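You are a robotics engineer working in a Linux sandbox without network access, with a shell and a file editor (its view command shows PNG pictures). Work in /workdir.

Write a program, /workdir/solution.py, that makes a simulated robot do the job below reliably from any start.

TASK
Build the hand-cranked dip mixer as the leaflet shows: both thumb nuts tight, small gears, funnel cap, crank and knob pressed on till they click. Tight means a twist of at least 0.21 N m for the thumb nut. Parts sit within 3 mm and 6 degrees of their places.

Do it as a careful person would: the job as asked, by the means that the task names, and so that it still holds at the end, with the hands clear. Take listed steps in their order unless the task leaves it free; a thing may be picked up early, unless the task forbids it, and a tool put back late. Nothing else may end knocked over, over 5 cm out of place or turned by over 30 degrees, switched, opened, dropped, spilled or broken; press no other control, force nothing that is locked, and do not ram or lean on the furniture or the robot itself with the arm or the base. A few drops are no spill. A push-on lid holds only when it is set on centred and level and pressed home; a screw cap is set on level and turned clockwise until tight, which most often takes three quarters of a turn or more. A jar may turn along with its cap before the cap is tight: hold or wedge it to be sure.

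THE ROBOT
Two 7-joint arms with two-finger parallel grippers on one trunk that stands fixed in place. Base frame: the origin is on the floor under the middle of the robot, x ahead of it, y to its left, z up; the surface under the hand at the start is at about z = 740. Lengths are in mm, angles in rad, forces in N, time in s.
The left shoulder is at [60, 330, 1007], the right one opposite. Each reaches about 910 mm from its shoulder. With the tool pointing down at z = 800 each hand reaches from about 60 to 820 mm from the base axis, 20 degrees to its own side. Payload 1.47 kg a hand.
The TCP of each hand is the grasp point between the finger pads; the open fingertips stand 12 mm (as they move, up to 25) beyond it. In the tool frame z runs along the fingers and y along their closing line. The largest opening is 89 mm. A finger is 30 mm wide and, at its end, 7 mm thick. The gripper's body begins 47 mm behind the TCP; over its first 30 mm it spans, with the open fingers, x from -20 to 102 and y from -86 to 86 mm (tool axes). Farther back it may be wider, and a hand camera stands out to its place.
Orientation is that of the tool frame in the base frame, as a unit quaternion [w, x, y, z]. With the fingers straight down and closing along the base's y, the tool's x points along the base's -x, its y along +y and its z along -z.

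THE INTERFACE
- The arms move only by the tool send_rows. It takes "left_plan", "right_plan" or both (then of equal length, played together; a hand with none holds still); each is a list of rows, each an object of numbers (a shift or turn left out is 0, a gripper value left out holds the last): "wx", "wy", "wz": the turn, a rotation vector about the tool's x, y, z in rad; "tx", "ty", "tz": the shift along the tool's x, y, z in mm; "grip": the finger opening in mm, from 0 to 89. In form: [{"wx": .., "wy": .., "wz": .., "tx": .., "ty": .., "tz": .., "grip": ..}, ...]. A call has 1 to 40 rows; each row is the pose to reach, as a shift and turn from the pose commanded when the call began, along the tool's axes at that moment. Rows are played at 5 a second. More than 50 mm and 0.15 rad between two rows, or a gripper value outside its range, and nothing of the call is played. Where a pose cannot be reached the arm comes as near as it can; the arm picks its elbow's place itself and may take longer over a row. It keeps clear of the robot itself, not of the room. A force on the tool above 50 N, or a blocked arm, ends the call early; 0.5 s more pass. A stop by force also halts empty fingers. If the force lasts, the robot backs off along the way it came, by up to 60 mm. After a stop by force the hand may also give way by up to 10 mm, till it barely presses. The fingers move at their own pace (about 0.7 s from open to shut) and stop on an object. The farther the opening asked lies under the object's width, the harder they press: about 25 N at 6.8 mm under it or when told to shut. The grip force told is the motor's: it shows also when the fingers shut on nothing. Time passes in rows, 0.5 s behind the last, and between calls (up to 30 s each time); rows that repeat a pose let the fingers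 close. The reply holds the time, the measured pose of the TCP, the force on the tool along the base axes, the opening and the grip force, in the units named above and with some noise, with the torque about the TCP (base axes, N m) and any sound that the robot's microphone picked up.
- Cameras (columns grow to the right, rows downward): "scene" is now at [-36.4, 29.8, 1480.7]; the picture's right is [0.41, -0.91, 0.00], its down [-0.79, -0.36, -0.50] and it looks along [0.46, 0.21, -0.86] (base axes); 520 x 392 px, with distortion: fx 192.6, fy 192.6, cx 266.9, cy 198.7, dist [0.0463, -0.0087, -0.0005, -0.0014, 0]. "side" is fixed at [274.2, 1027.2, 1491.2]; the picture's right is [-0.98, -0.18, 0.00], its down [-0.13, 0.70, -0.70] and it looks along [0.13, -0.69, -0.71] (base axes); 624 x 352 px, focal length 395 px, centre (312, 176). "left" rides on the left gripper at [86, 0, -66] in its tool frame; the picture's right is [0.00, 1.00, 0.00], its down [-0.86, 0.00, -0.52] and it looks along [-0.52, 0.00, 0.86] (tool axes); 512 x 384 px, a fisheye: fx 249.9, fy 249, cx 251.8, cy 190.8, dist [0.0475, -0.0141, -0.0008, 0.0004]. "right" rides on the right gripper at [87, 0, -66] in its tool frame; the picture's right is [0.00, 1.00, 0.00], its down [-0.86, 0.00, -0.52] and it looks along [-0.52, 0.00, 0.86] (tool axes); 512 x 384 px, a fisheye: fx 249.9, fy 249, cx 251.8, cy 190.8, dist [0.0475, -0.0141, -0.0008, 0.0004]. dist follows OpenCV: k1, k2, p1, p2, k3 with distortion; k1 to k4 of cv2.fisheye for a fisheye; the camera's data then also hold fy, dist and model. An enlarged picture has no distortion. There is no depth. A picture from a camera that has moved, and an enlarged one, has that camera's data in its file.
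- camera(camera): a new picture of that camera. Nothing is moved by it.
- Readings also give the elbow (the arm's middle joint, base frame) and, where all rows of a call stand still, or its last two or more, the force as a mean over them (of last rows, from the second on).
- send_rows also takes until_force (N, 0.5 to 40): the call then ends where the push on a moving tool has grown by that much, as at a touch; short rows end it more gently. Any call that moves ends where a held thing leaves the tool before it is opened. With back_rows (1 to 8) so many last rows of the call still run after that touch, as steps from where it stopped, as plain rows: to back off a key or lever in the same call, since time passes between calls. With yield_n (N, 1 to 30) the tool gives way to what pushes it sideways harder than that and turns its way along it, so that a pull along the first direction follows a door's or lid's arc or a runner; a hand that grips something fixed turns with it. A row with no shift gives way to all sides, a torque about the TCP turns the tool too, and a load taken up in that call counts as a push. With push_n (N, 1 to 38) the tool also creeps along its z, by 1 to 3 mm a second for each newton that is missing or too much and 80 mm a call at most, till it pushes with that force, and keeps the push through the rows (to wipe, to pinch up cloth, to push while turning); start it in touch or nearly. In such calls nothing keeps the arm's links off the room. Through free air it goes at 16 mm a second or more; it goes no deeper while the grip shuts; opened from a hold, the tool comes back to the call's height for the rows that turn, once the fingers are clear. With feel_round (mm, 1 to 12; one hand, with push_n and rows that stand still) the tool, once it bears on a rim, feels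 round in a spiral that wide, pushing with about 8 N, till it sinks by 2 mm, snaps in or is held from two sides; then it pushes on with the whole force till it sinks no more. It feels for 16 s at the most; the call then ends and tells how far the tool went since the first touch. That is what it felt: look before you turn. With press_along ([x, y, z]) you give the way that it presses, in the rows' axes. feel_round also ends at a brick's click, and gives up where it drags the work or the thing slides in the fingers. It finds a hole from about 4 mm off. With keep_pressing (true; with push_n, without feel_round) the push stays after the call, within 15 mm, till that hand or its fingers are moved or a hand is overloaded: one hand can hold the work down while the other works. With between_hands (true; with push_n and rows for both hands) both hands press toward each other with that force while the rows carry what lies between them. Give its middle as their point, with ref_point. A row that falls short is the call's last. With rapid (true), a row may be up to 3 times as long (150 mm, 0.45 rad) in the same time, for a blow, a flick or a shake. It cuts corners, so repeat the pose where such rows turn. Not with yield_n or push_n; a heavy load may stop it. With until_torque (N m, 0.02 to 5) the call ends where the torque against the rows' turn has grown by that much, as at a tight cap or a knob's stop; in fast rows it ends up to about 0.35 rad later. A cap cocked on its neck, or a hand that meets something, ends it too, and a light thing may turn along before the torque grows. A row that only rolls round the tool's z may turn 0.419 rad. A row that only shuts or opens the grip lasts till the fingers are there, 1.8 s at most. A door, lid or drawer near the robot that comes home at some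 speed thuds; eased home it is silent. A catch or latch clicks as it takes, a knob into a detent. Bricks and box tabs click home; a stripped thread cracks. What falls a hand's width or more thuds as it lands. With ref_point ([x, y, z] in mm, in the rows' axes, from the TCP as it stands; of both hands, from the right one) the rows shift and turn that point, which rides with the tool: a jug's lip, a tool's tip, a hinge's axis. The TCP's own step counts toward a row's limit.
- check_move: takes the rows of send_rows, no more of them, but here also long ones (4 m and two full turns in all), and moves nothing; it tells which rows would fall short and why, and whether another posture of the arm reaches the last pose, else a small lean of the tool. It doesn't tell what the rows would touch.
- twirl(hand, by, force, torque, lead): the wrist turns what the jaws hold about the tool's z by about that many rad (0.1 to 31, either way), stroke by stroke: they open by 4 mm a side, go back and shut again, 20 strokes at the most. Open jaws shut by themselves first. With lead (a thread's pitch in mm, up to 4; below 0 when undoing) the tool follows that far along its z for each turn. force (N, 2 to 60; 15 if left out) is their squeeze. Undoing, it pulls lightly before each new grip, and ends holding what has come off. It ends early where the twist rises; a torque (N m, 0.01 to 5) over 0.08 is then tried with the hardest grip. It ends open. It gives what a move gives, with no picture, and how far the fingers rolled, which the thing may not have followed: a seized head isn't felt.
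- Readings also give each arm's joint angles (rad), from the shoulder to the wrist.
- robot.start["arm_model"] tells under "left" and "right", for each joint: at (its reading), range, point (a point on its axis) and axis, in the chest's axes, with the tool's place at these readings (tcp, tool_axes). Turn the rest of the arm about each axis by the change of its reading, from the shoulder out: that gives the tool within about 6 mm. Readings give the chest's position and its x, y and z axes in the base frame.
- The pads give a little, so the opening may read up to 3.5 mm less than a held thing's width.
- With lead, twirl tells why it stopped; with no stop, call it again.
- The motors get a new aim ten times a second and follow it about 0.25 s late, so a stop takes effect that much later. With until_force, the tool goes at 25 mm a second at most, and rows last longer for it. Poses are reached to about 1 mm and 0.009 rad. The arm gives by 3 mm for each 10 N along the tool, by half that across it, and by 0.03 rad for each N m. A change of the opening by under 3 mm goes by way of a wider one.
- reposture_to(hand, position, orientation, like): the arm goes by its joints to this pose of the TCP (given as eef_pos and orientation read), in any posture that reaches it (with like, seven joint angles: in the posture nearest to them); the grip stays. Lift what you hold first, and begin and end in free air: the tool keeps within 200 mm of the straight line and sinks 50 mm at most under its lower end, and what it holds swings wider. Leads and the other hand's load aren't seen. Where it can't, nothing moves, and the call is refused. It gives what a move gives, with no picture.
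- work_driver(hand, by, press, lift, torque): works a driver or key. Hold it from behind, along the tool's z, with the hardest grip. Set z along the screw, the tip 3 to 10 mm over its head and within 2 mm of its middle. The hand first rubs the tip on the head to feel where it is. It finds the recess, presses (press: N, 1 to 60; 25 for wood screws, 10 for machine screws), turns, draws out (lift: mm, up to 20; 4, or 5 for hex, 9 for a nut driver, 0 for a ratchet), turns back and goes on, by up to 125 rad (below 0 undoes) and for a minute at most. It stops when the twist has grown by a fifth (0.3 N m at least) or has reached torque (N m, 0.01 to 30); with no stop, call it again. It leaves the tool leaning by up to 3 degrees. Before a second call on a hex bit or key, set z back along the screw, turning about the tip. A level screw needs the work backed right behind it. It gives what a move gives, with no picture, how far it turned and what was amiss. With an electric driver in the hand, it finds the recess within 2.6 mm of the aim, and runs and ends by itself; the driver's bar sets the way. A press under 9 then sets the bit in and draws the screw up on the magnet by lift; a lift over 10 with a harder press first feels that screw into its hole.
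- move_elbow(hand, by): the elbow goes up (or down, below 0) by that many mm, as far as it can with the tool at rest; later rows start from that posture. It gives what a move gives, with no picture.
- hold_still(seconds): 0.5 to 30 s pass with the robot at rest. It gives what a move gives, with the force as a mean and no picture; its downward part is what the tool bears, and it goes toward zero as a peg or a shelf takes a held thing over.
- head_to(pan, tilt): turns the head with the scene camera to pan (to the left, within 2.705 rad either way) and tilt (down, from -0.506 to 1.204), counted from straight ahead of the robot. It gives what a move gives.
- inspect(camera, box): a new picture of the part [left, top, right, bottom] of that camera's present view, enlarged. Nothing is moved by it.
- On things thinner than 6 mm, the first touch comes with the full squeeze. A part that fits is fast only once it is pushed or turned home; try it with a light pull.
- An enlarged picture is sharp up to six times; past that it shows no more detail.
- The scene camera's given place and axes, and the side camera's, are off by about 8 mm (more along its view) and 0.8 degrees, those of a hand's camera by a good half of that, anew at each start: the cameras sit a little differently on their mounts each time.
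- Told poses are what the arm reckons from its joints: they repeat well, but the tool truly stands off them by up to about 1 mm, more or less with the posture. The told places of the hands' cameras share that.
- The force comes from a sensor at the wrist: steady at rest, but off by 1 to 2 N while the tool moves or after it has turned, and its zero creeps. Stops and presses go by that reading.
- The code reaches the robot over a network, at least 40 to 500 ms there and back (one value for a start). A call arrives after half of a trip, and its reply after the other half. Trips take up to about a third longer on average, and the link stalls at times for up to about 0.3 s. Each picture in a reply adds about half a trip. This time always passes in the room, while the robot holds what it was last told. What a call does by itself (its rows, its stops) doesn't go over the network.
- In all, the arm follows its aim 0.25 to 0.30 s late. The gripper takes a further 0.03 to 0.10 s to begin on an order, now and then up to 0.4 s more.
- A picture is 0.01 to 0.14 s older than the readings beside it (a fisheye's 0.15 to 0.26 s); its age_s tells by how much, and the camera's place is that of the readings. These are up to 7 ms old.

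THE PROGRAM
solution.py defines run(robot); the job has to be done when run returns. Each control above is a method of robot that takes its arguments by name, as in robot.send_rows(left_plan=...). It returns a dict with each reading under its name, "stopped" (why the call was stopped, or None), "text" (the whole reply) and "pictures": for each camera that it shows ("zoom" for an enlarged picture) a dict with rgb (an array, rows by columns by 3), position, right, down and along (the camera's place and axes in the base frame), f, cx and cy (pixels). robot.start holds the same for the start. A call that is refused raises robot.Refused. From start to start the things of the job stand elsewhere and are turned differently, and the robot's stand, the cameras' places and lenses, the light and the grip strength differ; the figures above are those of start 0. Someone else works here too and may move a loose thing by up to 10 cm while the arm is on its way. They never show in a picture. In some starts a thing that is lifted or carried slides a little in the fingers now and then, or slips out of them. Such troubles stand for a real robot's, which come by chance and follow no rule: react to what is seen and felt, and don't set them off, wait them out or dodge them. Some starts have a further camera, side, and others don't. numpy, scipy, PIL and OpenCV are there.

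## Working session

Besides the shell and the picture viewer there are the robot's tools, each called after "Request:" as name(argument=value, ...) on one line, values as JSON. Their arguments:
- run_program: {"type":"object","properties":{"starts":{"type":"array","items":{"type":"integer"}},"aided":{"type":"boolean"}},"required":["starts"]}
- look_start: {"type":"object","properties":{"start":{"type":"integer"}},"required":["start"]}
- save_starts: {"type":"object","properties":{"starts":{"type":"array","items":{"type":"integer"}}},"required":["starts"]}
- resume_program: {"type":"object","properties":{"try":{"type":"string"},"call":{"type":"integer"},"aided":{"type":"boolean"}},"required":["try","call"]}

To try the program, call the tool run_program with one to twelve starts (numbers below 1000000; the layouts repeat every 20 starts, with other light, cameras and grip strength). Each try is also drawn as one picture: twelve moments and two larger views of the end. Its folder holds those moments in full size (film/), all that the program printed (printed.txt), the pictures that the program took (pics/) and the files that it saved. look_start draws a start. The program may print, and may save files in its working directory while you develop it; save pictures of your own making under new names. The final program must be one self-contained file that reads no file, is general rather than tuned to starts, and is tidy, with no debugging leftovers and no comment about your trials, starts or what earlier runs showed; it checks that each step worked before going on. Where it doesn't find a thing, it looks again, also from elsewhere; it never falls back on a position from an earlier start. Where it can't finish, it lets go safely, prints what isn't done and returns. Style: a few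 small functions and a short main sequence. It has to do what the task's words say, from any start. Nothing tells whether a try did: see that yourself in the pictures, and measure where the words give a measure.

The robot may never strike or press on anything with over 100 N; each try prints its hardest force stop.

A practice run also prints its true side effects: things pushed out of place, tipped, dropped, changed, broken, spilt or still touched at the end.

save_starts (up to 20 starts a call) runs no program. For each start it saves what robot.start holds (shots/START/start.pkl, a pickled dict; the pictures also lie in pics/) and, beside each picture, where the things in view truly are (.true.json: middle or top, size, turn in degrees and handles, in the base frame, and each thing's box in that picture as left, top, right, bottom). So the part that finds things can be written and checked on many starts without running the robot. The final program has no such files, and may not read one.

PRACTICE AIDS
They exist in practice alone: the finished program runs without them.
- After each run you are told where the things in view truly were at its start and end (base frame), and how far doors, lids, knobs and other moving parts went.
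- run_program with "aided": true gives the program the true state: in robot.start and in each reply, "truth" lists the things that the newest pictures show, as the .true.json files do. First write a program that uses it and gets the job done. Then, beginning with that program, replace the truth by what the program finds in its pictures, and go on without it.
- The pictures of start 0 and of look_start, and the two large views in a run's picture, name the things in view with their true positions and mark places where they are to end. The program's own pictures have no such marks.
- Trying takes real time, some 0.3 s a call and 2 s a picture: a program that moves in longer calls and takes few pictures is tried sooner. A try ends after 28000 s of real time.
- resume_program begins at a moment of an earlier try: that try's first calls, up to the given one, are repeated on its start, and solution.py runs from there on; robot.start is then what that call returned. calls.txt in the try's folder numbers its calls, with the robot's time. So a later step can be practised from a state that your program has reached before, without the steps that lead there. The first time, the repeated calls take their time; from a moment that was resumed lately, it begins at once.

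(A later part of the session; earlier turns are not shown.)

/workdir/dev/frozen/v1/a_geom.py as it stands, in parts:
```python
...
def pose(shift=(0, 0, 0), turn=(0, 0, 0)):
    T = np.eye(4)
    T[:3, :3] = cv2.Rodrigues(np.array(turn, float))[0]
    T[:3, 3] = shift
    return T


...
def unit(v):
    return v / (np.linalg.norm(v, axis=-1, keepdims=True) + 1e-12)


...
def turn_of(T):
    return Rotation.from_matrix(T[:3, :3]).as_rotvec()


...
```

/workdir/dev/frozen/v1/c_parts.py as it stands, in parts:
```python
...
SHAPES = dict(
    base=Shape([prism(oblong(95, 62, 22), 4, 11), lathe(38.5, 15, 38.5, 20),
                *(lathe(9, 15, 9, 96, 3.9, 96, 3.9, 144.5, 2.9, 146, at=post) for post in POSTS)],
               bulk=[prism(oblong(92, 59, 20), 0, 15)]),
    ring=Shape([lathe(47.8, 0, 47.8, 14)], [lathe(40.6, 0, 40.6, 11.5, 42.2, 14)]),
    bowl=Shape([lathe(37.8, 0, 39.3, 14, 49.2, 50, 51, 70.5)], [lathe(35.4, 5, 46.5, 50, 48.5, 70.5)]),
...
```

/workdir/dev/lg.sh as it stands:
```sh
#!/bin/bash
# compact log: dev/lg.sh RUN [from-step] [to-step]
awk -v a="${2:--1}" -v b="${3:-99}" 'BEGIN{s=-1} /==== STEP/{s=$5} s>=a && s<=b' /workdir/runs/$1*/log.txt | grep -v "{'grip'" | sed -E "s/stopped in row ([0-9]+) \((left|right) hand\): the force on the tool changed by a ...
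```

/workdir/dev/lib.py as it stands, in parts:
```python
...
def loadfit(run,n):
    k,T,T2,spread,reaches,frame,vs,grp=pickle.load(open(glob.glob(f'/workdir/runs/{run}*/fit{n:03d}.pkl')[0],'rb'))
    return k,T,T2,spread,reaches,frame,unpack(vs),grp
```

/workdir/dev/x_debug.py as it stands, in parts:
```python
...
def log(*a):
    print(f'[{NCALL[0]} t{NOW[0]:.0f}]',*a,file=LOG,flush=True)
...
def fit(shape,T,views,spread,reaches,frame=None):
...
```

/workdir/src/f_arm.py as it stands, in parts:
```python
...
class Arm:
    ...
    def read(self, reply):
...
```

```bash
cd /workdir; ls -d runs/017*; for d in runs/017_start63 runs/017_start73; do ls $d 2>/dev/null | head -5; done; du -sh runs/017*; df -h /workdir | tail -1; for s in 60 61 69 72; do echo "== $s"; grep -E 'TROUBLE|DONE|INSERT|MIXER|REFUSED|Error' runs/017_start$s/log.txt | sed -E 's/ +/ /g' | cut -c1-130 | grep -vE 'INSERT [a-z_]+ True' | head -44; done
```

```text
runs/017_start60
runs/017_start61
runs/017_start63
runs/017_start64
runs/017_start66
runs/017_start67
runs/017_start69
runs/017_start72
runs/017_start73
runs/017_start74
runs/017_start76
runs/017_start78
log.txt
pics
printed.txt
solution.py
log.txt
pics
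printed.txt
solution.py
136M	runs/017_start60
130M	runs/017_start61
14M	runs/017_start63
22M	runs/017_start64
19M	runs/017_start66
14M	runs/017_start67
72M	runs/017_start69
151M	runs/017_start72
12M	runs/017_start73
22M	runs/017_start74
12M	runs/017_start76
13M	runs/017_start78
/dev/vda        252G  5.1G   77G   7% /
== 60
[158 t331] TROUBLE the whisk has slipped out of the fingers
[176 t359] MIXER 5 m 0.62 [-0.25 0.73 -0.52] 0.2
[202 t424] TROUBLE the whisk has slipped out of the fingers
[222 t463] TROUBLE no clear way
[313 t630] DONE 0 ring off [ 0.06 0.19 -0.12] tilt 0.0 yaw 0.7
[358 t711] DONE 1 bowl off [ 0.59 0.17 -0.99] tilt 0.0 yaw -0.1
[403 t799] DONE 2 deck off [ 0.02 0.51 -1.04] tilt 0.0 yaw -0.3
[444 t877] DONE 3 whisk off [1.14 1.08 0.57] tilt 0.0 yaw -0.1
[450 t892] REFUSED reposture_to it found no way there; nothing moved
[450 t892] TROUBLE refused: it found no way there; nothing moved
[477 t947] TROUBLE the whisk is not where it was
[592 t1136] MIXER 3 m 0.64 [-0.01 -1.51 0.54] 0.5
[592 t1136] TROUBLE no whisk is in sight
[705 t1346] MIXER 3 m 0.63 [-0.08 0.05 -0.13] 0.0
[714 t1391] TROUBLE the whisk is not where it was
[738 t1438] TROUBLE the whisk is not where it was
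[760 t1483] REFUSED reposture_to it found no way there; nothing moved
[760 t1483] TROUBLE refused: it found no way there; nothing moved
[781 t1521] REFUSED reposture_to it found no way there; nothing moved
[781 t1521] TROUBLE refused: it found no way there; nothing moved
[803 t1562] REFUSED reposture_to it found no way there; nothing moved
[803 t1562] TROUBLE refused: it found no way there; nothing moved
== 61
[186 t309] DONE 0 ring off [-0.84 0.21 0.18] tilt 0.0 yaw 0.4
[230 t374] DONE 1 bowl off [-1.03 1.03 -0.36] tilt 0.0 yaw -0.3
[275 t446] DONE 2 deck off [ 0.11 0.73 -1.29] tilt 0.0 yaw 0.0
[316 t512] DONE 3 whisk off [ 0.29 0.4 -0.22] tilt 0.0 yaw -0.2
[361 t577] DONE 4 whisk off [ 1.13 1.86 -0.27] tilt 0.0 yaw -0.1
[401 t632] DONE 5 small_gear off [-0.31 1.21 -0.87] tilt 0.0 yaw 0.0
[445 t692] DONE 6 small_gear off [ 1.67 1.28 -0.54] tilt 0.0 yaw -0.0
[492 t762] DONE 7 washer off [ 0.82 0.85 -1.37] tilt 0.0 yaw 0.1
[540 t855] DONE 8 drive_gear off [ 0.29 0.18 -1.28] tilt 0.0 yaw -0.1
[583 t923] DONE 9 sleeve off [-0.05 0.1 0.31] tilt 0.0 yaw -0.2
[624 t987] DONE 10 sleeve off [-0.05 -0.88 -0.78] tilt 0.0 yaw -0.2
[666 t1052] DONE 11 cover off [ 0.9 0.54 -0.21] tilt 0.0 yaw -0.1
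[710 t1271] DONE 12 nut off [-0.11 1.1 0.15] tilt 0.0 yaw 7.8
[752 t1484] DONE 13 nut off [ 0.2 -0.53 0.17] tilt 0.0 yaw -21.7
[793 t1551] DONE 14 funnel off [ 0.82 -0.94 -0.22] tilt 2.1 yaw 0.1
[834 t1614] DONE 15 cap off [ 1.03 0.96 -0.87] tilt 0.0 yaw -0.1
[876 t1680] DONE 16 crank off [ 0.4 0.57 -1.09] tilt 0.0 yaw -0.2
[921 t1755] DONE 17 knob off [ 1.98 0.42 -1.68] tilt 1.4 yaw -0.1
== 69
[146 t272] REFUSED reposture_to it found no way there; nothing moved
[146 t272] TROUBLE refused: it found no way there; nothing moved
[172 t317] REFUSED reposture_to it found no way there; nothing moved
[172 t317] TROUBLE refused: it found no way there; nothing moved
[202 t365] REFUSED reposture_to it found no way there; nothing moved
[202 t365] TROUBLE refused: it found no way there; nothing moved
[266 t473] DONE 0 ring off [-0.27 0.42 0.58] tilt 0.0 yaw 0.4
[311 t548] DONE 1 bowl off [ 0.45 0.41 -0.15] tilt 0.0 yaw -0.2
[355 t624] DONE 2 deck off [-0.68 -0.33 -1.4 ] tilt 0.0 yaw 0.1
[392 t690] INSERT whisk False h 3.8 
[413 t735] INSERT whisk False h 3.0 
[442 t784] DONE 3 whisk off [-1. -1.91 -0.21] tilt 0.0 yaw -0.2
[488 t861] DONE 4 whisk off [-0.13 0.89 0.81] tilt 0.0 yaw 0.0
[501 t882] TROUBLE the small_gear is no longer where it was
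[501 t882] TROUBLE no clear way
[501 t882] TROUBLE no clear way
[501 t882] TROUBLE no clear way
[501 t882] TROUBLE no clear way
[501 t882] TROUBLE no clear way
[501 t882] TROUBLE no clear way
[501 t882] TROUBLE no clear way
[501 t882] TROUBLE no clear way
[501 t882] TROUBLE no clear way
[501 t882] TROUBLE no clear way
== 72
[187 t367] MIXER 5 m 0.69 [-0.13 0.28 0.02] 0.1
[202 t391] MIXER 5 m 0.68 [ 0.06 -0.1 0.06] 0.0
[244 t472] DONE 0 ring off [-0.31 0.11 -0.29] tilt 0.0 yaw 0.7
[291 t550] DONE 1 bowl off [ 0.32 -0.02 -1.24] tilt 0.0 yaw -0.7
[335 t631] DONE 2 deck off [-0.19 -0.16 -1.85] tilt 0.0 yaw -0.1
[373 t706] INSERT whisk False h 3.9 
[394 t753] INSERT whisk False h 3.5 
[415 t805] INSERT whisk False h 3.2 
[416 t810] TROUBLE the whisk does not go home
[433 t834] MIXER 5 m 0.63 [2.23 1.18 0.15] 0.1
[505 t968] DONE 3 whisk off [-0.26 0.51 -1.57] tilt 0.0 yaw -0.3
[552 t1051] DONE 4 whisk off [ 0.48 0.39 -1.9 ] tilt 0.0 yaw -0.5
[591 t1117] DONE 5 small_gear off [-0.46 -0.61 -1.93] tilt 1.6 yaw 0.1
[634 t1188] DONE 6 small_gear off [ 0.13 0.01 -1.47] tilt 0.0 yaw -0.0
[683 t1274] DONE 7 washer off [ 0.34 -0.19 -1.89] tilt 0.0 yaw 0.2
[726 t1349] DONE 8 drive_gear off [ 0.04 0. -1.26] tilt 0.0 yaw -0.0
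[769 t1425] DONE 9 sleeve off [ 0.02 -0.27 -1.76] tilt 0.0 yaw -0.2
[791 t1469] TROUBLE the sleeve has slipped out of the fingers
[811 t1501] MIXER 3 m 0.69 [ 0.65 0.35 -0.02] 0.1
[851 t1574] DONE 10 sleeve off [ 0.11 -1.15 -2.36] tilt 0.0 yaw -0.2
[891 t1645] DONE 11 cover off [-0.07 0.4 -0.24] tilt 0.0 yaw -0.1
[933 t1871] DONE 12 nut off [-0.1 -0.07 0.4 ] tilt 0.0 yaw 7.2
[975 t2096] DONE 13 nut off [ 0.24 -0.66 0.07] tilt 0.0 yaw 5.7
[1013 t2163] DONE 14 funnel off [-1.3 0.84 -0.02] tilt 0.0 yaw 0.3
[1056 t2241] DONE 15 cap off [-1.6 0.72 -0.43] tilt 0.0 yaw -0.3
[1100 t2324] DONE 16 crank off [-0.31 1.17 -0.37] tilt 0.0 yaw -0.2
[1139 t2395] DONE 17 knob off [ 1.56 -0.07 -0.55] tilt 1.0 yaw -0.1
```

```bash
cd /workdir; for s in 63 64 66 67 73 74 76 78; do echo "== $s $(ls -l --time-style=+%H:%M:%S runs/017_start$s/log.txt runs/017_start$s/solution.py | awk '{print $6}' | xargs) $(tail -1 runs/017_start$s/log.txt | cut -c1-100) | $(cat runs/017_start$s/printed.txt | tail -2 | cut -c1-200)"; done; for s in 60 61 69 72; do ls -l --time-style=+%H:%M:%S runs/017_start$s/{solution.py,log.txt} | awk '{print $6}' | xargs; done; free -m; cat /sys/fs/cgroup/memory.max /sys/fs/cgroup/memory.events 2>/dev/null; dmesg 2>/dev/null | tail -5; nproc
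```

```text
== 63 01:58:18 01:58:12 [0 t0] CALL sweep | 
== 64 02:12:47 01:58:10 [139 t169]   fit#14 base 1 m 0.67 d [-0.19 -0.1   0.05] deg [ 0.02  0.01 -0.01] at [403.34 203.07 74 | 
== 66 02:12:47 01:58:11 [139 t184]   fit#14 base 1 m 0.69 d [-0.22  0.02  0.06] deg [ 0.    0.   -0.01] at [531.31  66.47 74 | 
== 67 01:59:00 01:58:55 [0 t0] CALL sweep | 
== 73 01:59:46 01:59:40 [0 t0] CALL sweep | 
== 74 02:12:53 01:58:12 [137 t187]   fit#14 base 1 m 0.63 d [ 0.04 -0.14 -0.04] deg [-0.01 -0.01 -0.01] at [524.83 206.91 73 | 
== 76 01:59:51 01:59:45 [0 t0] CALL sweep | 
== 78 01:59:51 01:59:44 [0 t0] CALL sweep | 
02:48:41 01:59:00
03:01:16 01:58:55
02:37:00 01:58:57
03:13:58 01:59:46
               total        used        free      shared  buff/cache   available
Mem:            3984         350        3653          13         210        3634
Swap:              0           0           0
2
```

```bash
cd /workdir; W=175 dev/lg.sh 017_start60 | awk -F'[][]' '$2>=140 && $2<=225' | grep -v 'fit#.*whisk 2 m 0.[0-3]' | head -60
```

```text
[150] fit#15 whisk 2 m 0.48 d [-0.05 1.03 -0.88] deg [0.59 1.76 0.64] at [448.6 88.16 748.76] tilt 84.5
[150] fit#16 whisk 2 m 0.48 d [-0.01 0.02 -0.03] deg [0.03 0.03 0.01] at [448.59 88.18 748.7] tilt 84.5
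[150] fit#17 whisk 2 m 0.49 d [-0.02 0.96 -0.81] deg [-1.32 -2.79 -1.44] at [448.62 88.01 748.89] tilt 84.6
[150] fit#18 whisk 2 m 0.46 d [-0.06 1.02 -0.93] deg [-3.93 -14.66 -1.39] at [448.61 88.23 748.6] tilt 84.4
[150] fit#19 whisk 2 m 0.47 d [0.01 0.97 -0.81] deg [-4.37 -17.1 1.85] at [448.67 88.09 748.94] tilt 84.7
[150] fit#20 whisk 2 m 0.47 d [-0.03 1.02 -0.88] deg [-1.28 -7.82 3.19] at [448.63 88.17 748.71] tilt 84.5
[150] fit#21 whisk 2 m 0.47 d [-0.03 0.98 -0.83] deg [2.07 6.63 0.88] at [448.61 88.02 748.9] tilt 84.7
[150] fit#22 whisk 2 m 0.47 d [0.01 1.02 -0.83] deg [4.59 18.58 -0.41] at [448.63 88.03 748.8] tilt 84.5
[150] fit#23 whisk 2 m 0.45 d [-0.49 0.71 -1.97] deg [4.22 20.07 1.58] at [448.3 88.18 748.26] tilt 85.3
[150] fit#24 whisk 2 m 0.49 d [-0.03 1.02 -0.86] deg [3.14 11.57 1.08] at [448.61 88.13 748.77] tilt 84.5
[150] fit#25 whisk 2 m 0.48 d [-0.08 1.03 -0.94] deg [-3. -6.65 -5.41] at [448.57 88.14 748.64] tilt 84.5
[150] fit#29 whisk 2 m 0.47 d [-0.06 1.02 -0.9] deg [3.03 12.23 -0.77] at [448.6 88.12 748.85] tilt 84.7
[150] choose whisk 1.5s left cost 15.0 tilt -90 w 11.8 G [-20.91 0. 95.]
[154] fit#33 whisk 1 m 0.51 d [0.03 0.01 -0.01] deg [-0. -0.01 -0.01] at [448.61 88.18 748.7] tilt 84.5
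[155] l 5 {tx: 0.36, ty: -0.5, tz: 23.78} {uf: 5} -> [355.7 98.3 781.3] F [0.2 0.2 0.] M [-0.01 0.03 0.] w 23.2 
[156] l 3 {tx: 0.27, ty: 0.84, tz: 5.86} {uf: 4} -> [356.1 99.9 776.2] F [0. 0.1 0.4] M [0.03 -0.03 -0.02] w 23.2 
[158] l 5 {tx: -2.41, ty: -12.57, tz: -21.48} {uf: 20} -> [356.4 100.2 801.1] F [-0.3 0.1 0.] M [0. -0.03 -0.03] w 0.0 
[158] TROUBLE the whisk has slipped out of the fingers
[158] CALL recover
[159] CALL scan [356.4 100.2 801.1]
[176] MIXER 5 m 0.62 [-0.25 0.73 -0.52] 0.2
[176] update 5 7s missing [] new [(whisk, [401, 103, 754], 86)]
[176] choose whisk 1.1s None
[176] CALL set_aside whisk
[176] choose whisk 2.1s right cost 12.4 tilt 65 w 11.8 G [18.95 0. 99.93]
[189] fit#34 whisk 2 m 0.42 d [-0.26 0.95 -0.14] deg [0.21 2.45 1.25] at [445.68 110.44 748.29] tilt 83.2
[189] fit#35 whisk 2 m 0.42 d [-0.07 0. -0.03] deg [0.18 0.17 0.03] at [445.59 110.48 748.14] tilt 83.0
[189] fit#36 whisk 2 m 0.43 d [-0.57 1.2 -0.78] deg [-0.43 2.75 -0.86] at [445.68 109.85 749.51] tilt 85.5
[189] fit#37 whisk 2 m 0.44 d [-0.38 0.98 -0.24] deg [1.2 -9.22 -1.53] at [445.53 110.54 748.] tilt 82.9
[189] fit#40 whisk 2 m 0.42 d [-0.23 0.87 0.03] deg [0.77 0.09 3.04] at [445.75 110.27 748.59] tilt 83.4
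[189] fit#41 whisk 2 m 0.42 d [-0.48 1.2 -0.82] deg [-1.45 12.19 -0.26] at [445.77 109.87 749.51] tilt 85.6
[189] fit#44 whisk 2 m 0.42 d [-0.52 1.19 -0.76] deg [-0.64 6.02 -0.84] at [445.74 109.87 749.61] tilt 85.7
[189] fit#48 whisk 2 m 0.43 d [-0.53 1.21 -0.77] deg [1.74 -3.58 5.05] at [445.72 109.9 749.51] tilt 85.5
[189] choose whisk 1.4s right cost 10.7 tilt 65 w 11.8 G [18.95 0. 98.93]
[195] fit#52 whisk 1 m 0.40 d [-0.18 -0.44 -0.46] deg [0.01 -0.11 -0.06] at [445.43 110. 747.77] tilt 83.2
[196] r 3 {tx: -0.02, ty: -0.8, tz: 14.35} {uf: 5} -> [348.2 101.8 784.1] F [0. 0.1 0.] M [-0.02 0. -0.01] w 23.6 
[197] r 4 {tx: 0.31, ty: -0.1, tz: 6.1} {uf: 4} -> [349.8 99.9 778.7] F [0.1 0.1 0.] M [0. 0.01 0.] w 23.6 
[199] r 4 {tx: -5.93, ty: -4.63, tz: -18.53} {uf: 20} -> [350.2 99.9 798.5] F [0.2 -0.2 -0.7] M [0.02 0.06 0.] w 12.0 
[201] fit#53 whisk 1 m 0.55 d [1.83 -0.36 0.59] deg [0. -0.02 0.39] at [444.67 108.99 767.02] tilt 83.0
[201] fit#54 whisk 1 m 0.65 d [1.32 -0.37 1.6] deg [0.24 -1.4 0.36] at [445.8 109.38 768.42] tilt 84.4
[201] fit#55 whisk 1 m 0.65 d [1.34 -0.39 1.66] deg [0.24 9.87 0.4] at [445.85 109.39 768.67] tilt 84.6
[201] fit#56 whisk 1 m 0.65 d [1.32 -0.37 1.64] deg [0.24 -1.48 0.38] at [445.83 109.38 768.53] tilt 84.5
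[201] fit#57 whisk 1 m 0.64 d [1.31 -0.39 1.63] deg [0.24 -12.89 0.37] at [445.83 109.36 768.46] tilt 84.4
[201] CALL set_down right
[202] reposture_to r 1 {} {position: [349.92, 100.03, 1000.04], orientation: [0.16, -0.11, 0.98, -0.1], like: [1.14, 0.14, 0.0, 1.82, -0.41, 1.22, -2.07]} -> [364.1 111.6 924.
[202] TROUBLE the whisk has slipped out of the fingers
[202] ==== STEP 0 ring
[202] choose ring 1.6s left cost 3.8 tilt 0 w 10 G [-0. 43. 32.35]
[212] fit#58 ring 2 m 0.70 d [-0.24 1.06 -1.06] deg [0.55 0.42 1.86] at [334.06 417. 739.21] tilt 0.4
[212] fit#59 ring 2 m 0.70 d [-0.03 0.04 -0.] deg [0. 0. 0.25] at [334.06 417.01 739.2] tilt 0.0
[212] fit#60 ring 2 m 0.70 d [-0. -0. -0.] deg [0.01 0. 0.03] at [334.06 417. 739.2] tilt 0.4
[212] choose ring 1.1s left cost 3.8 tilt 0 w 10 G [-0. 43. 32.35]
[216] fit#61 ring 1 m 0.70 d [0.09 -0.06 0.21] deg [0.03 0.02 0.] at [334.15 416.95 739.41] tilt 0.0
[217] l 3 {tx: 0.04, ty: 0.05, tz: 14.55} {uf: 5} -> [338.1 374.1 776.9] F [0.2 0.1 -0.1] M [-0.01 0.04 0.] w 21.6 
[218] l 3 {tx: 0.02, ty: -0.06, tz: 5.35} {uf: 4} -> [338.5 374.2 772.2] F [0.4 0.5 -0.2] M [-0.07 0.07 0.01] w 21.6 
[220] l 4 {tx: -0.09, ty: 0.12, tz: -20.0} {uf: 20} -> [338.1 374.1 791.8] F [-0.2 -0.1 -0.4] M [0.01 -0.03 0.] w 9.2 
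[222] fit#62 ring 1 m 0.74 d [0.16 -0.44 -0.4] deg [0.11 -0.06 0.63] at [334.14 417.14 758.84] tilt 0.5
[222] fit#63 ring 1 m 0.73 d [0.45 -0.41 -0.17] deg [0.36 -0.2 0.2] at [334.07 417.18 758.8] tilt 0.5
[222] fit#64 ring 1 m 0.72 d [0.68 -0.4 -0.24] deg [0.33 11.24 -0.05] at [334.08 417.16 758.84] tilt 0.5
[222] fit#65 ring 1 m 0.73 d [0.65 -0.39 -0.21] deg [0.34 -0.19 -0.06] at [334.08 417.16 758.83] tilt 0.5
```

```bash
cd /workdir; grep -n -B2 'REFUSED' runs/017_start69/log.txt | grep -v "'grip'" | cut -c1-170 | head -12; for n in 145 146 147; do grep -E "^ *$n[ :.]" runs/017_start69/calls.txt | cut -c1-260; done;  head -3 runs/017_start69/calls.txt | cut -c1-200; echo; W=175 dev/lg.sh 017_start69 | awk -F'[][]' '($2>=364 && $2<=393) || $2>=489' | grep -v 'no clear way' | awk '!/fit#/ || !seen[$1 $3]++' | head -50
```

```text
24-[140 t233]  choose ring 1.9s right cost 3.7 tilt 0 w 10 G [ 0.   43.   32.35]
26:[146 t272] REFUSED reposture_to it found no way there; nothing moved
--
32-[164 t300]  choose ring 1.3s right cost 3.7 tilt 0 w 10 G [ 0.   43.   32.35]
34:[172 t317] REFUSED reposture_to it found no way there; nothing moved
--
45-[200 t362]  choose ring 0.5s right cost 3.8 tilt 0 w 10 G [ 0.   43.   32.35]
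47:[202 t365] REFUSED reposture_to it found no way there; nothing moved
145 272.8 s inspect
146 274.9 s reposture_to
147 277.8 s reposture_to
1 2.0 s reposture_to
2 4.1 s reposture_to
3 6.0 s reposture_to

[364] fit#77 whisk 2 m 0.51 d [-0.47 -1.79 0.16] deg [0.71 0.73 -0.05] at [187.86 -133.61 740.17] tilt 0.2
[364] choose whisk 1.0s left cost 1.9 tilt 0 w 11.8 G [-0. 0. 102.41]
[368] fit#80 whisk 1 m 0.57 d [0.2 -0.41 -0.18] deg [0.06 0.05 -0.] at [188.1 -134.14 739.9] tilt 0.1
[369] l 4 {tx: 0.09, ty: 0.04, tz: 19.6} {uf: 5} -> [187.5 -133.8 847.5] F [0.3 0.1 0.2] M [-0.01 0.05 0.01] w 24.5 
[370] l 3 {tx: 0.11, ty: -0.43, tz: 5.0} {uf: 4} -> [188.4 -133.8 843.3] F [-0.2 0.2 0.1] M [-0.03 -0.04 0.] w 24.5 
[372] l 4 {tx: -0.03, ty: 0.02, tz: -20.0} {uf: 20} -> [188.6 -133.9 863.2] F [0. 0.1 -0.7] M [-0.01 0. 0.] w 11.9 
[374] fit#81 whisk 1 m 0.49 d [1.15 0.5 0.04] deg [-0.11 -0.03 -0.02] at [188.02 -134.6 759.54] tilt 0.2
[384] fit#86 mixer 2 m 0.47 d [0.11 -0.5 0.11] deg [0.01 -0. 0.04] at [0.24 -0.65 0.08] tilt 0.0
[384] fit#87 deck 2 m 0.57 d [0.01 -0.07 0.04] deg [0.01 -0. 0.] at [401.83 172.93 835.52] tilt 0.0
[387] fit#88 whisk 1 m 0.57 d [-0. -0.31 -0.16] deg [0.07 0.02 0.09] at [393.27 191.17 851.17] tilt 0.2
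[388] l 1 {tx: -2.94, ty: -0.08, tz: -0.02, wy: 0.06} -> [389.3 193.8 953.9] F [-0.3 -0.4 -0.8] M [0.06 -0.06 0.02] w 11.9 
[389] l 1 {tx: 0.13, ty: 0.71} -> [388.6 192.7 953.6] F [0. -0.6 -0.9] M [0.08 -0.02 0.01] w 11.9 
[390] l 40 {tx: -6.95, ty: -0.89, tz: 99.66} {uf: 5} -> [390. 192.7 875.2] F [0.2 0.3 1.1] M [-0.04 0. 0.] w 11.9 STOP34
[391] l 2 {} {push_n: 8, press_along: [-0.07, 0.0, 1.0], feel_round: 3} -> [389.9 189.3 874.6] F [-0.3 0.8 1.6] M [0.02 0. -0.01] w 11.9 {the left tool went since the first to
[392] l 4 {tx: -0.48, ty: 0.05, tz: 6.89} {uf: 5} -> [390. 189.3 874.5] F [-0.3 0.6 0.5] M [-0.03 0.01 -0.01] w 11.9 STOP3
[392] INSERT whisk False h 3.8 
[393] l 14 {tx: 5.55, ty: -0.78, tz: -79.8} {uf: 20} -> [390.1 189. 954.4] F [0. -0.3 -0.6] M [0.03 0. 0.] w 11.9 
[497] fit#146 small_gear 2 m 0.49 d [-0.39 -1.23 0.61] deg [2.03 3.04 -0.12] at [696.18 -129.22 741.56] tilt 0.6
[497] choose small_gear 0.3s right cost 3.4 tilt 0 w 20.2 G [-0. 0. 36.49]
[501] fit#166 small_gear 1 m 0.15 d [-0.09 0.15 0.05] deg [-0. -0. 0.] at [697.49 -129.26 740.85] tilt 0.0
[501] TROUBLE the small_gear is no longer where it was
[501] CALL recover
[501] CALL scan [696.53 -128.08 750.45]
[501] CALL recover
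[501] CALL scan [696.53 -128.08 750.45]
[501] CALL recover
[501] CALL scan [696.53 -128.08 750.45]
[501] CALL recover
[501] CALL scan [696.53 -128.08 750.45]
[501] CALL recover
[501] CALL scan [696.53 -128.08 750.45]
[501] CALL recover
[501] CALL scan [696.53 -128.08 750.45]
[501] CALL recover
[501] CALL scan [696.53 -128.08 750.45]
[501] CALL recover
[501] CALL scan [696.53 -128.08 750.45]
[501] CALL recover
[501] CALL scan [696.53 -128.08 750.45]
[501] END
```

```bash
cd /workdir; cat dev/sh.py; python3 - <<'P'
import cv2,numpy as np,glob
fs=['runs/017_start60/fit033.jpg','runs/017_start60/fit052.jpg','runs/017_start60/fit054.jpg']
cv2.imwrite('dev/o.png',np.hstack([cv2.imread(f)[:,:400] for f in fs]))
P
```

```text
# contact sheet: python3 dev/sh.py RUN n n n ...  (fit numbers)
import sys,glob,cv2,numpy as np
d=glob.glob(f'/workdir/runs/{sys.argv[1]}*')[0];t=[]
for n in sys.argv[2:]:
    im=cv2.imread(f'{d}/fit{int(n):03d}.jpg');t+=[im[:,i:i+400] for i in range(0,im.shape[1],400)]
while len(t)%4: t.append(t[0]*0)
cv2.imwrite('/workdir/dev/o.png',np.vstack([np.hstack(t[i:i+4]) for i in range(0,len(t),4)]))
```

View /workdir/dev/o.png

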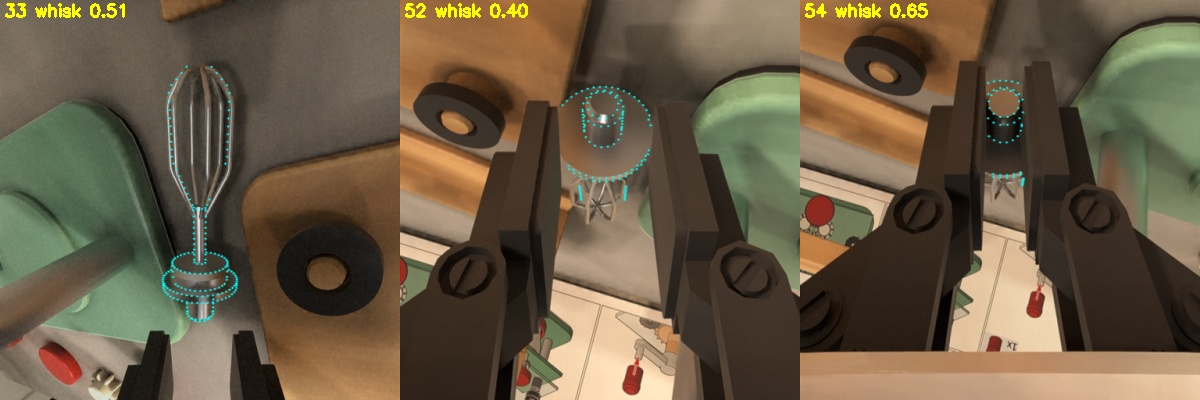

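```bash
cd /workdir; f() { W=150 dev/lg.sh $1 | awk -F'[][]' -v a=$2 -v b=$3 '$2>=a && $2<=b' | grep -E 'fit#.* 1 m'| sed -E 's/ at \[.*\] / /'; }; f 017_start69 374 387; f 017_start69 405 409; echo; f 017_start72 350 370;  ls runs/017_start69/fit0{81,85,88,92}.jpg; python3 dev/sh.py 017_start69 82 88 90 166
```

```text
[374] fit#81 whisk 1 m 0.49 d [1.15 0.5 0.04] deg [-0.11 -0.03 -0.02] tilt 0.2
[374] fit#82 whisk 1 m 0.58 d [1.81 0.34 -0.61] deg [-0.34 -0.55 -0.03] tilt 0.8
[374] fit#83 whisk 1 m 0.59 d [2.18 0.34 -1.07] deg [-0.31 10.81 -0.03] tilt 0.8
[374] fit#84 whisk 1 m 0.59 d [2.12 0.34 -1.] deg [-0.32 -0.6 -0.03] tilt 0.8
[374] fit#85 whisk 1 m 0.59 d [1.87 0.34 -0.86] deg [-0.08 -10.18 -0.03] tilt 1.2
[387] fit#88 whisk 1 m 0.57 d [-0. -0.31 -0.16] deg [0.07 0.02 0.09] tilt 0.2
[387] fit#89 whisk 1 m 0.62 d [0.38 -0.2 -0.65] deg [0.28 0.29 -0.04] tilt 0.2
[387] fit#90 whisk 1 m 0.45 d [-2.68 -0.23 1.58] deg [1.45 3.8 0.42] tilt 7.8
[387] fit#91 whisk 1 m 0.66 d [2.17 -0.23 -2.74] deg [0.16 -3.37 -0.03] tilt 3.5
[387] fit#92 whisk 1 m 0.60 d [0.43 -0.21 -0.72] deg [0.26 -11.15 -0.03] tilt 0.2
[408] fit#95 whisk 1 m 0.52 d [-0.18 0.05 0.24] deg [0.03 -0.02 0.45] tilt 0.2
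[408] fit#96 whisk 1 m 0.61 d [-0.16 0.12 0.21] deg [-0.03 -2.48 0.07] tilt 2.6
[408] fit#97 whisk 1 m 0.44 d [-0.8 -0.07 0.98] deg [2.88 9.86 0.78] tilt 3.3
[408] fit#98 whisk 1 m 0.60 d [-0.19 0.12 0.26] deg [-0.03 -2.52 0.07] tilt 2.6
[408] fit#99 whisk 1 m 0.54 d [-1.49 0.19 1.95] deg [-1.2 -10.54 0.03] tilt 1.6

[354] fit#90 whisk 1 m 0.47 d [0.42 -0.32 -0.04] deg [0.15 -0.05 0.05] tilt 0.2
[354] fit#91 whisk 1 m 0.61 d [1.34 0.06 -1.05] deg [0.58 -0.7 0.02] tilt 0.9
[354] fit#92 whisk 1 m 0.62 d [1.72 0.05 -1.51] deg [0.57 10.55 0.05] tilt 1.1
[354] fit#93 whisk 1 m 0.60 d [1.62 0.07 -1.39] deg [0.57 -0.74 0.02] tilt 0.9
[354] fit#94 whisk 1 m 0.32 d [-1.64 -0.03 -0.95] deg [0.15 -0.23 -0.07] tilt 11.1
[368] fit#97 whisk 1 m 0.56 d [0.22 0.07 -0.] deg [-0.03 0.04 0.02] tilt 0.3
[368] fit#98 whisk 1 m 0.59 d [-0.01 -0.07 0.21] deg [-1.28 1.67 0.04] tilt 2.0
[368] fit#99 whisk 1 m 0.44 d [-2.92 -0.02 2.31] deg [-1.43 4.88 -0.61] tilt 7.0
[368] fit#100 whisk 1 m 0.67 d [1.96 0.06 -2.14] deg [0.04 -3.32 0.02] tilt 3.6
[368] fit#101 whisk 1 m 0.55 d [-0.26 -0.08 0.47] deg [0.62 -7.11 -0.12] tilt 4.1
runs/017_start69/fit081.jpg
runs/017_start69/fit085.jpg
runs/017_start69/fit088.jpg
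runs/017_start69/fit092.jpg
```

View /workdir/dev/o.png

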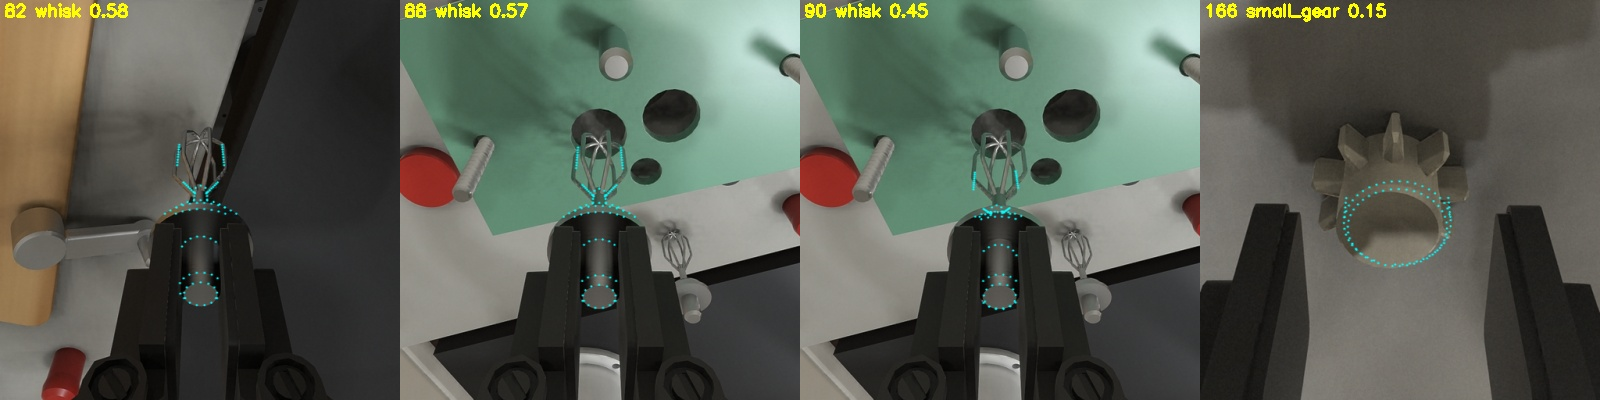

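```bash
cd /workdir; cat > dev/inhand.py <<'P'
import re,sys,glob,collections,numpy as np
for d in sorted(glob.glob(f'/workdir/runs/{sys.argv[1]}*')):
    G=collections.OrderedDict()
    for l in open(d+'/log.txt'):
        m=re.match(r'\[(\d+) t\d+\] +fit#(\d+) (\w+) 1 m ([\d.]+) d \[(.*?)\] deg \[(.*?)\]',l)
        if m: G.setdefault(m[1],[]).append((m[3],int(m[2]),float(m[4]),np.array(m[5].split(),float),np.array(m[6].split(),float)))
    out=[]
    for c,g in G.items():
        if len(g)==5: out.append(f"{g[0][0][:5]}#{g[0][1]} {g[0][2]:.2f}({g[0][3][0]:.1f},{g[0][3][2]:.1f}) {g[1][2]:.2f}({g[1][3][0]:.1f},{g[1][3][2]:.1f},{g[1][4][1]:.0f}) {max(x[2] for x in g[2:]):.2f}")
    if out: print(d[-2:],' | '.join(out))
P
python3 dev/inhand.py 017_start61; python3 dev/inhand.py 017_start72; W=330 dev/lg.sh 017_start72 | awk -F'[][]' '($2>=786 && $2<=812)' | grep -v 'fit#' | cut -c1-420; grep -m1 -h "leaves\|left the\|no longer" runs/017_start72/log.txt | cut -c200-
```

```text
61 ring#19 0.79(-0.0,0.1) 0.79(-0.1,0.3,-1) 0.79 | ring#26 0.81(-0.0,0.1) 0.81(-0.2,0.6,-0) 0.81 | bowl#38 0.44(0.1,-0.2) 0.44(-0.1,-0.2,0) 0.44 | bowl#45 0.42(0.1,-0.3) 0.43(0.1,-0.8,-0) 0.44 | deck#58 0.79(0.3,0.3) 0.79(0.1,0.3,0) 0.79 | deck#65 0.82(-0.0,0.3) 0.83(-0.2,0.3,0) 0.83 | whisk#78 0.47(0.8,-0.1) 0.54(1.0,-0.6,1) 0.55 | whisk#85 0.55(-0.1,-0.0) 0.57(0.4,-0.7,-1) 0.59 | whisk#97 0.56(0.5,-0.0) 0.59(0.7,-0.4,0) 0.65 | whisk#104 0.61(-0.0,-0.1) 0.64(0.2,-0.3,-0) 0.63 | small#116 0.60(0.1,-0.1) 0.64(0.5,-0.6,0) 0.67 | small#123 0.68(-0.1,-0.1) 0.70(0.3,-0.5,0) 0.73 | small#135 0.53(0.5,-0.1) 0.70(0.7,-0.2,-2) 0.69 | small#142 0.58(-0.3,-0.1) 0.59(0.1,-0.5,0) 0.59 | washe#154 0.53(0.4,-0.1) 0.71(0.7,-0.5,-1) 0.72 | washe#161 0.65(-0.1,-0.1) 0.66(0.1,-0.3,0) 0.66 | drive#173 0.55(0.1,0.2) 0.58(-0.3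,0.5,0) 0.59 | drive#180 0.60(-0.1,0.1) 0.61(-0.2,0.2,-0) 0.61 | sleev#192 0.65(0.3,-0.1) 0.75(0.8,-0.6,-0) 0.76 | sleev#199 0.74(-0.0,-0.1) 0.76(0.1,-0.2,-0) 0.76 | sleev#228 0.63(0.3,0.0) 0.73(0.6,-0.2,-1) 0.73 | sleev#235 0.76(0.2,0.0) 0.75(0.2,-0.0,-0) 0.75 | cover#248 0.69(-0.1,-0.2) 0.69(-0.1,-0.2,-0) 0.69 | cover#255 0.70(0.1,0.1) 0.70(0.1,0.1,-0) 0.70 | nut#270 0.46(-0.3,-0.1) 0.62(0.0,-0.1,-3) 0.62 | nut#277 0.73(0.0,0.0) 0.78(0.0,0.1,0) 0.78 | nut#293 0.78(-0.8,-0.1) 0.82(-0.9,0.1,-0) 0.83 | nut#300 0.73(-0.1,0.0) 0.76(-0.2,0.2,-0) 0.77 | funne#314 0.56(0.5,0.2) 0.63(0.8,-0.1,1) 0.64 | funne#321 0.62(0.0,-0.1) 0.63(0.2,-0.3,0) 0.63 | cap#333 0.72(0.7,-0.0) 0.75(0.6,0.1,-0) 0.75 | cap#340 0.79(-0.0,-0.1) 0.82(-0.1,0.0,-1) 0.81 | crank#352 0.63(0.1,-0.2) 0.67(0.5,-0.6,1) 0.67 | crank#359 0.66(-0.1,-0.2) 0.67(0.1,-0.4,0) 0.67 | knob#388 0.56(1.0,0.1) 0.62(1.0,0.1,1) 0.63 | knob#395 0.62(-0.5,-0.3) 0.64(-0.1,-0.7,-0) 0.64
72 crank#17 0.60(0.5,0.1) 0.65(1.0,-0.5,1) 0.65 | crank#22 0.60(-0.2,-0.2) 0.60(0.1,-0.4,0) 0.60 | ring#31 0.79(0.0,0.2) 0.79(0.1,0.1,-0) 0.79 | ring#38 0.76(0.0,0.3) 0.77(0.1,0.3,-0) 0.77 | bowl#50 0.46(0.2,-0.6) 0.45(-0.6,-0.8,1) 0.46 | bowl#57 0.45(0.3,-0.2) 0.46(0.1,-0.7,0) 0.46 | deck#70 0.86(-0.3,-0.2) 0.87(-0.3,-0.4,0) 0.87 | deck#77 0.61(-0.5,-1.8) 0.86(-0.3,3.7,0) 0.86 | whisk#90 0.47(0.4,-0.0) 0.61(1.3,-1.1,-1) 0.62 | whisk#97 0.56(0.2,-0.0) 0.59(-0.0,0.2,2) 0.67 | whisk#104 0.50(-0.5,0.2) 0.55(-0.9,0.8,0) 0.64 | whisk#111 0.52(0.1,0.1) 0.63(0.3,-0.2,-2) 0.63 | whisk#116 0.60(-0.2,0.1) 0.63(-0.1,0.0,-1) 0.62 | whisk#125 0.55(0.5,-0.1) 0.61(1.1,-0.9,-0) 0.63 | whisk#132 0.60(-0.2,-0.2) 0.61(0.2,-0.7,-0) 0.62 | whisk#144 0.48(1.0,-0.1) 0.59(1.1,-0.2,-0) 0.61 | whisk#151 0.56(-0.4,-0.1) 0.58(-0.2,-0.3,-0) 0.58 | small#163 0.71(-0.3,-0.2) 0.74(-0.1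,-0.4,-1) 0.74 | small#170 0.56(1.6,0.5) 0.63(1.0,1.2,0) 0.64 | small#182 0.60(-0.4,-0.1) 0.63(0.1,-0.5,1) 0.63 | small#189 0.61(0.2,0.1) 0.63(0.4,-0.1,1) 0.62 | washe#201 0.50(0.3,0.2) 0.73(0.4,-0.0,2) 0.73 | washe#208 0.73(-0.3,-0.2) 0.74(-0.1,-0.3,-0) 0.74 | drive#220 0.63(-0.0,-0.1) 0.63(0.0,-0.1,0) 0.63 | drive#227 0.62(0.1,0.1) 0.62(0.1,0.1,-0) 0.62 | sleev#239 0.58(0.4,-0.1) 0.70(0.8,-0.5,-0) 0.71 | sleev#246 0.73(0.3,0.1) 0.73(0.3,0.0,-0) 0.73 | sleev#275 0.66(0.2,-0.2) 0.71(0.6,-0.6,-0) 0.71 | sleev#284 0.47(-0.2,-0.2) 0.68(0.8,-1.4,-1) 0.69 | sleev#291 0.72(0.3,0.0) 0.72(0.4,-0.0,-0) 0.71 | cover#321 0.74(-0.1,-0.1) 0.74(-0.1,-0.2,0) 0.74 | cover#328 0.76(0.2,0.1) 0.77(0.2,0.1,0) 0.77 | nut#343 0.57(0.0,0.0) 0.65(-0.0,0.2,-1) 0.66 | nut#350 0.56(-0.0,-0.3) 0.79(0.7,-1.2,-1) 0.80 | nut#366 0.75(-0.1,0.0) 0.80(-0.2,0.2,-1) 0.80 | nut#373 0.82(0.2,0.1) 0.82(0.1,0.2,0) 0.82 | funne#387 0.57(0.8,0.1) 0.63(0.8,0.2,-0) 0.64 | funne#394 0.64(-0.0,-0.1) 0.63(0.1,-0.3,0) 0.64 | cap#406 0.75(0.2,0.1) 0.75(0.1,0.2,0) 0.75 | cap#413 0.74(-0.0,0.0) 0.74(-0.0,0.0,0) 0.74 | crank#423 0.53(0.9,0.1) 0.54(1.2,-0.2,0) 0.54 | crank#430 0.63(-0.2,-0.2) 0.64(-0.1,-0.3,-0) 0.64 | knob#442 0.46(0.3,-0.3) 0.57(1.0,-1.1,-0) 0.59 | knob#449 0.33(-0.4,-0.4) 0.54(0.3,-1.5,0) 0.55
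[786] r 4 {tx: -0.04, tz: -20.0} {uf: 20} -> [311. -246.2 792.1] F [0.1 0.2 -0.1] M [-0.03 0.01 -0.01] w 19.6 
[791] TROUBLE the sleeve has slipped out of the fingers
[791] CALL recover
[792] CALL scan [437.6 84.7 925.2]
[811] MIXER 3 m 0.69 [0.65 0.35 -0.02] 0.1
[811] update 5 2s missing [] new [(sleeve, [444, 24, 761], 0)]
[811] ==== STEP 10 sleeve
[811] choose sleeve 2.1s left cost 3.0 tilt 0 w 19.6 G [-0. 0. 36.99]
```

```bash
cd /workdir; grep -E 'fit#(14[6-9]|16[3-5]) ' runs/017_start69/log.txt | cut -c1-140; python3 - <<'P'
import cv2,numpy as np
a=cv2.imread('runs/017_start69/fit164.jpg');b=cv2.imread('runs/017_start61/fit115.jpg');c=cv2.imread('runs/017_start61/fit116.jpg')
cv2.imwrite('dev/o.png',np.hstack([a,b[:,:400],c[:,:400]]))
P
```

```text
[497 t875]   fit#146 small_gear 2 m 0.49 d [-0.39 -1.23  0.61] deg [ 2.03  3.04 -0.12] at [ 696.18 -129.22  741.56] tilt 0.6
[497 t875]   fit#147 small_gear 2 m 0.50 d [ 1.39 -0.02 -0.72] deg [-0.02  0.49 -0.13] at [ 697.49 -129.24  740.83] tilt 0.6
[497 t875]   fit#148 small_gear 2 m 0.45 d [-0.3 -1.1  0.7] deg [-16.73   2.57  -0.35] at [ 696.36 -128.88  741.66] tilt 2.0
[497 t875]   fit#149 small_gear 2 m 0.40 d [-0.73 -0.97  0.98] deg [-8.35 -2.96  0.56] at [ 694.48 -128.33  742.04] tilt 9.1
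[497 t875]   fit#163 small_gear 2 m 0.34 d [ 1.17  2.99 -2.52] deg [-2.06  8.1   1.18] at [ 701.66 -120.97  740.34] tilt 37.0
[497 t875]   fit#164 small_gear 2 m 0.52 d [ 0.05 -0.07 -0.03] deg [ 0.    0.   -0.02] at [ 697.58 -129.4   740.8 ] tilt 0.0
[497 t875]   fit#165 small_gear 2 m 0.52 d [0.01 0.01 0.  ] deg [ 0.01  0.01 -0.  ] at [ 697.49 -129.23  740.84] tilt 0.6
```

View /workdir/dev/o.png

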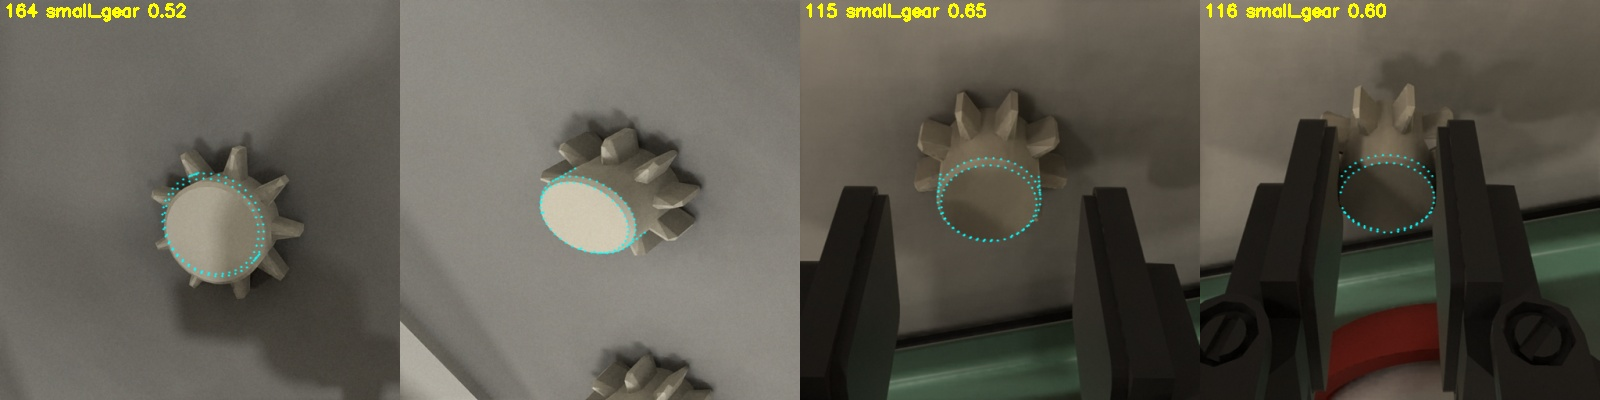

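```bash
cd /workdir; cat > /tmp/t9.py <<'P'
exec(open('/workdir/dev/lib.py').read())
k,T,T2,spread,reaches,frame,vs,_=loadfit('017_start69',146);v3=loadfit('017_start69',166)[6]
sh=SHAPES[k]
for v in vs+v3: print(v.T[:3,3],unit(T[:3,3]-v.T[:3,3]),np.linalg.norm(T[:3,3]-v.T[:3,3]).round())
print(vs[0].mount[:3,3],np.degrees(turn_of(vs[0].mount)))
U=pose([695.5,-128.5,740])
for name,views in (('1',vs[:1]),('2',vs[1:]),('3',v3),('12',vs),('13',vs[:1]+v3),('123',vs+v3)):
    for S in (U,):
        R,m=fit(sh,S,views,[3,3,3 if len(views)>1 else .01,.001,.001,.01],[5,2.5,1.5]);print(name,R[:3,3],round(m,2),[round(float(fit(sh,R,[v],[.01]*3+[.0001]*3,[1.5])[1]),2) for v in vs+v3])
P
export OMP_NUM_THREADS=1 OPENBLAS_NUM_THREADS=1; python3 /tmp/t9.py; awk '$1>=488 && $1<=501' runs/017_start69/calls.txt | xargs
```

```text
[ 711.5  -172.33  893.57] [-0.09  0.28 -0.96] 159.0
[ 736.74 -272.37  897.87] [-0.18  0.66 -0.72] 217.0
[ 779.37 -107.98  860.9 ] [-0.56 -0.14 -0.82] 147.0
[ 0.45 -0.09  3.52] [0.12 0.16 0.1 ]
1 [ 695.96 -128.88  740.  ] 0.62 [0.63, 0.2, 0.21]
2 [ 697.4  -128.59  740.  ] 0.78 [0.19, 0.8, 0.15]
3 [ 695.82 -128.14  740.  ] 0.59 [0.28, 0.17, 0.6]
12 [ 697.55 -129.35  740.74] 0.52 [0.24, 0.84, 0.14]
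13 [ 695.87 -128.19  740.03] 0.43 [0.3, 0.16, 0.59]
123 [ 696.44 -127.97  740.79] 0.38 [0.2, 0.26, 0.67]
488 869.0 s reposture_to 489 870.5 s reposture_to 490 872.0 s hold_still 491 872.4 s inspect 492 874.0 s reposture_to 493 875.4 s hold_still 494 875.9 s inspect 495 879.1 s send_rows 496 880.9 s reposture_to 497 882.3 s hold_still 498 882.8 s inspect
```

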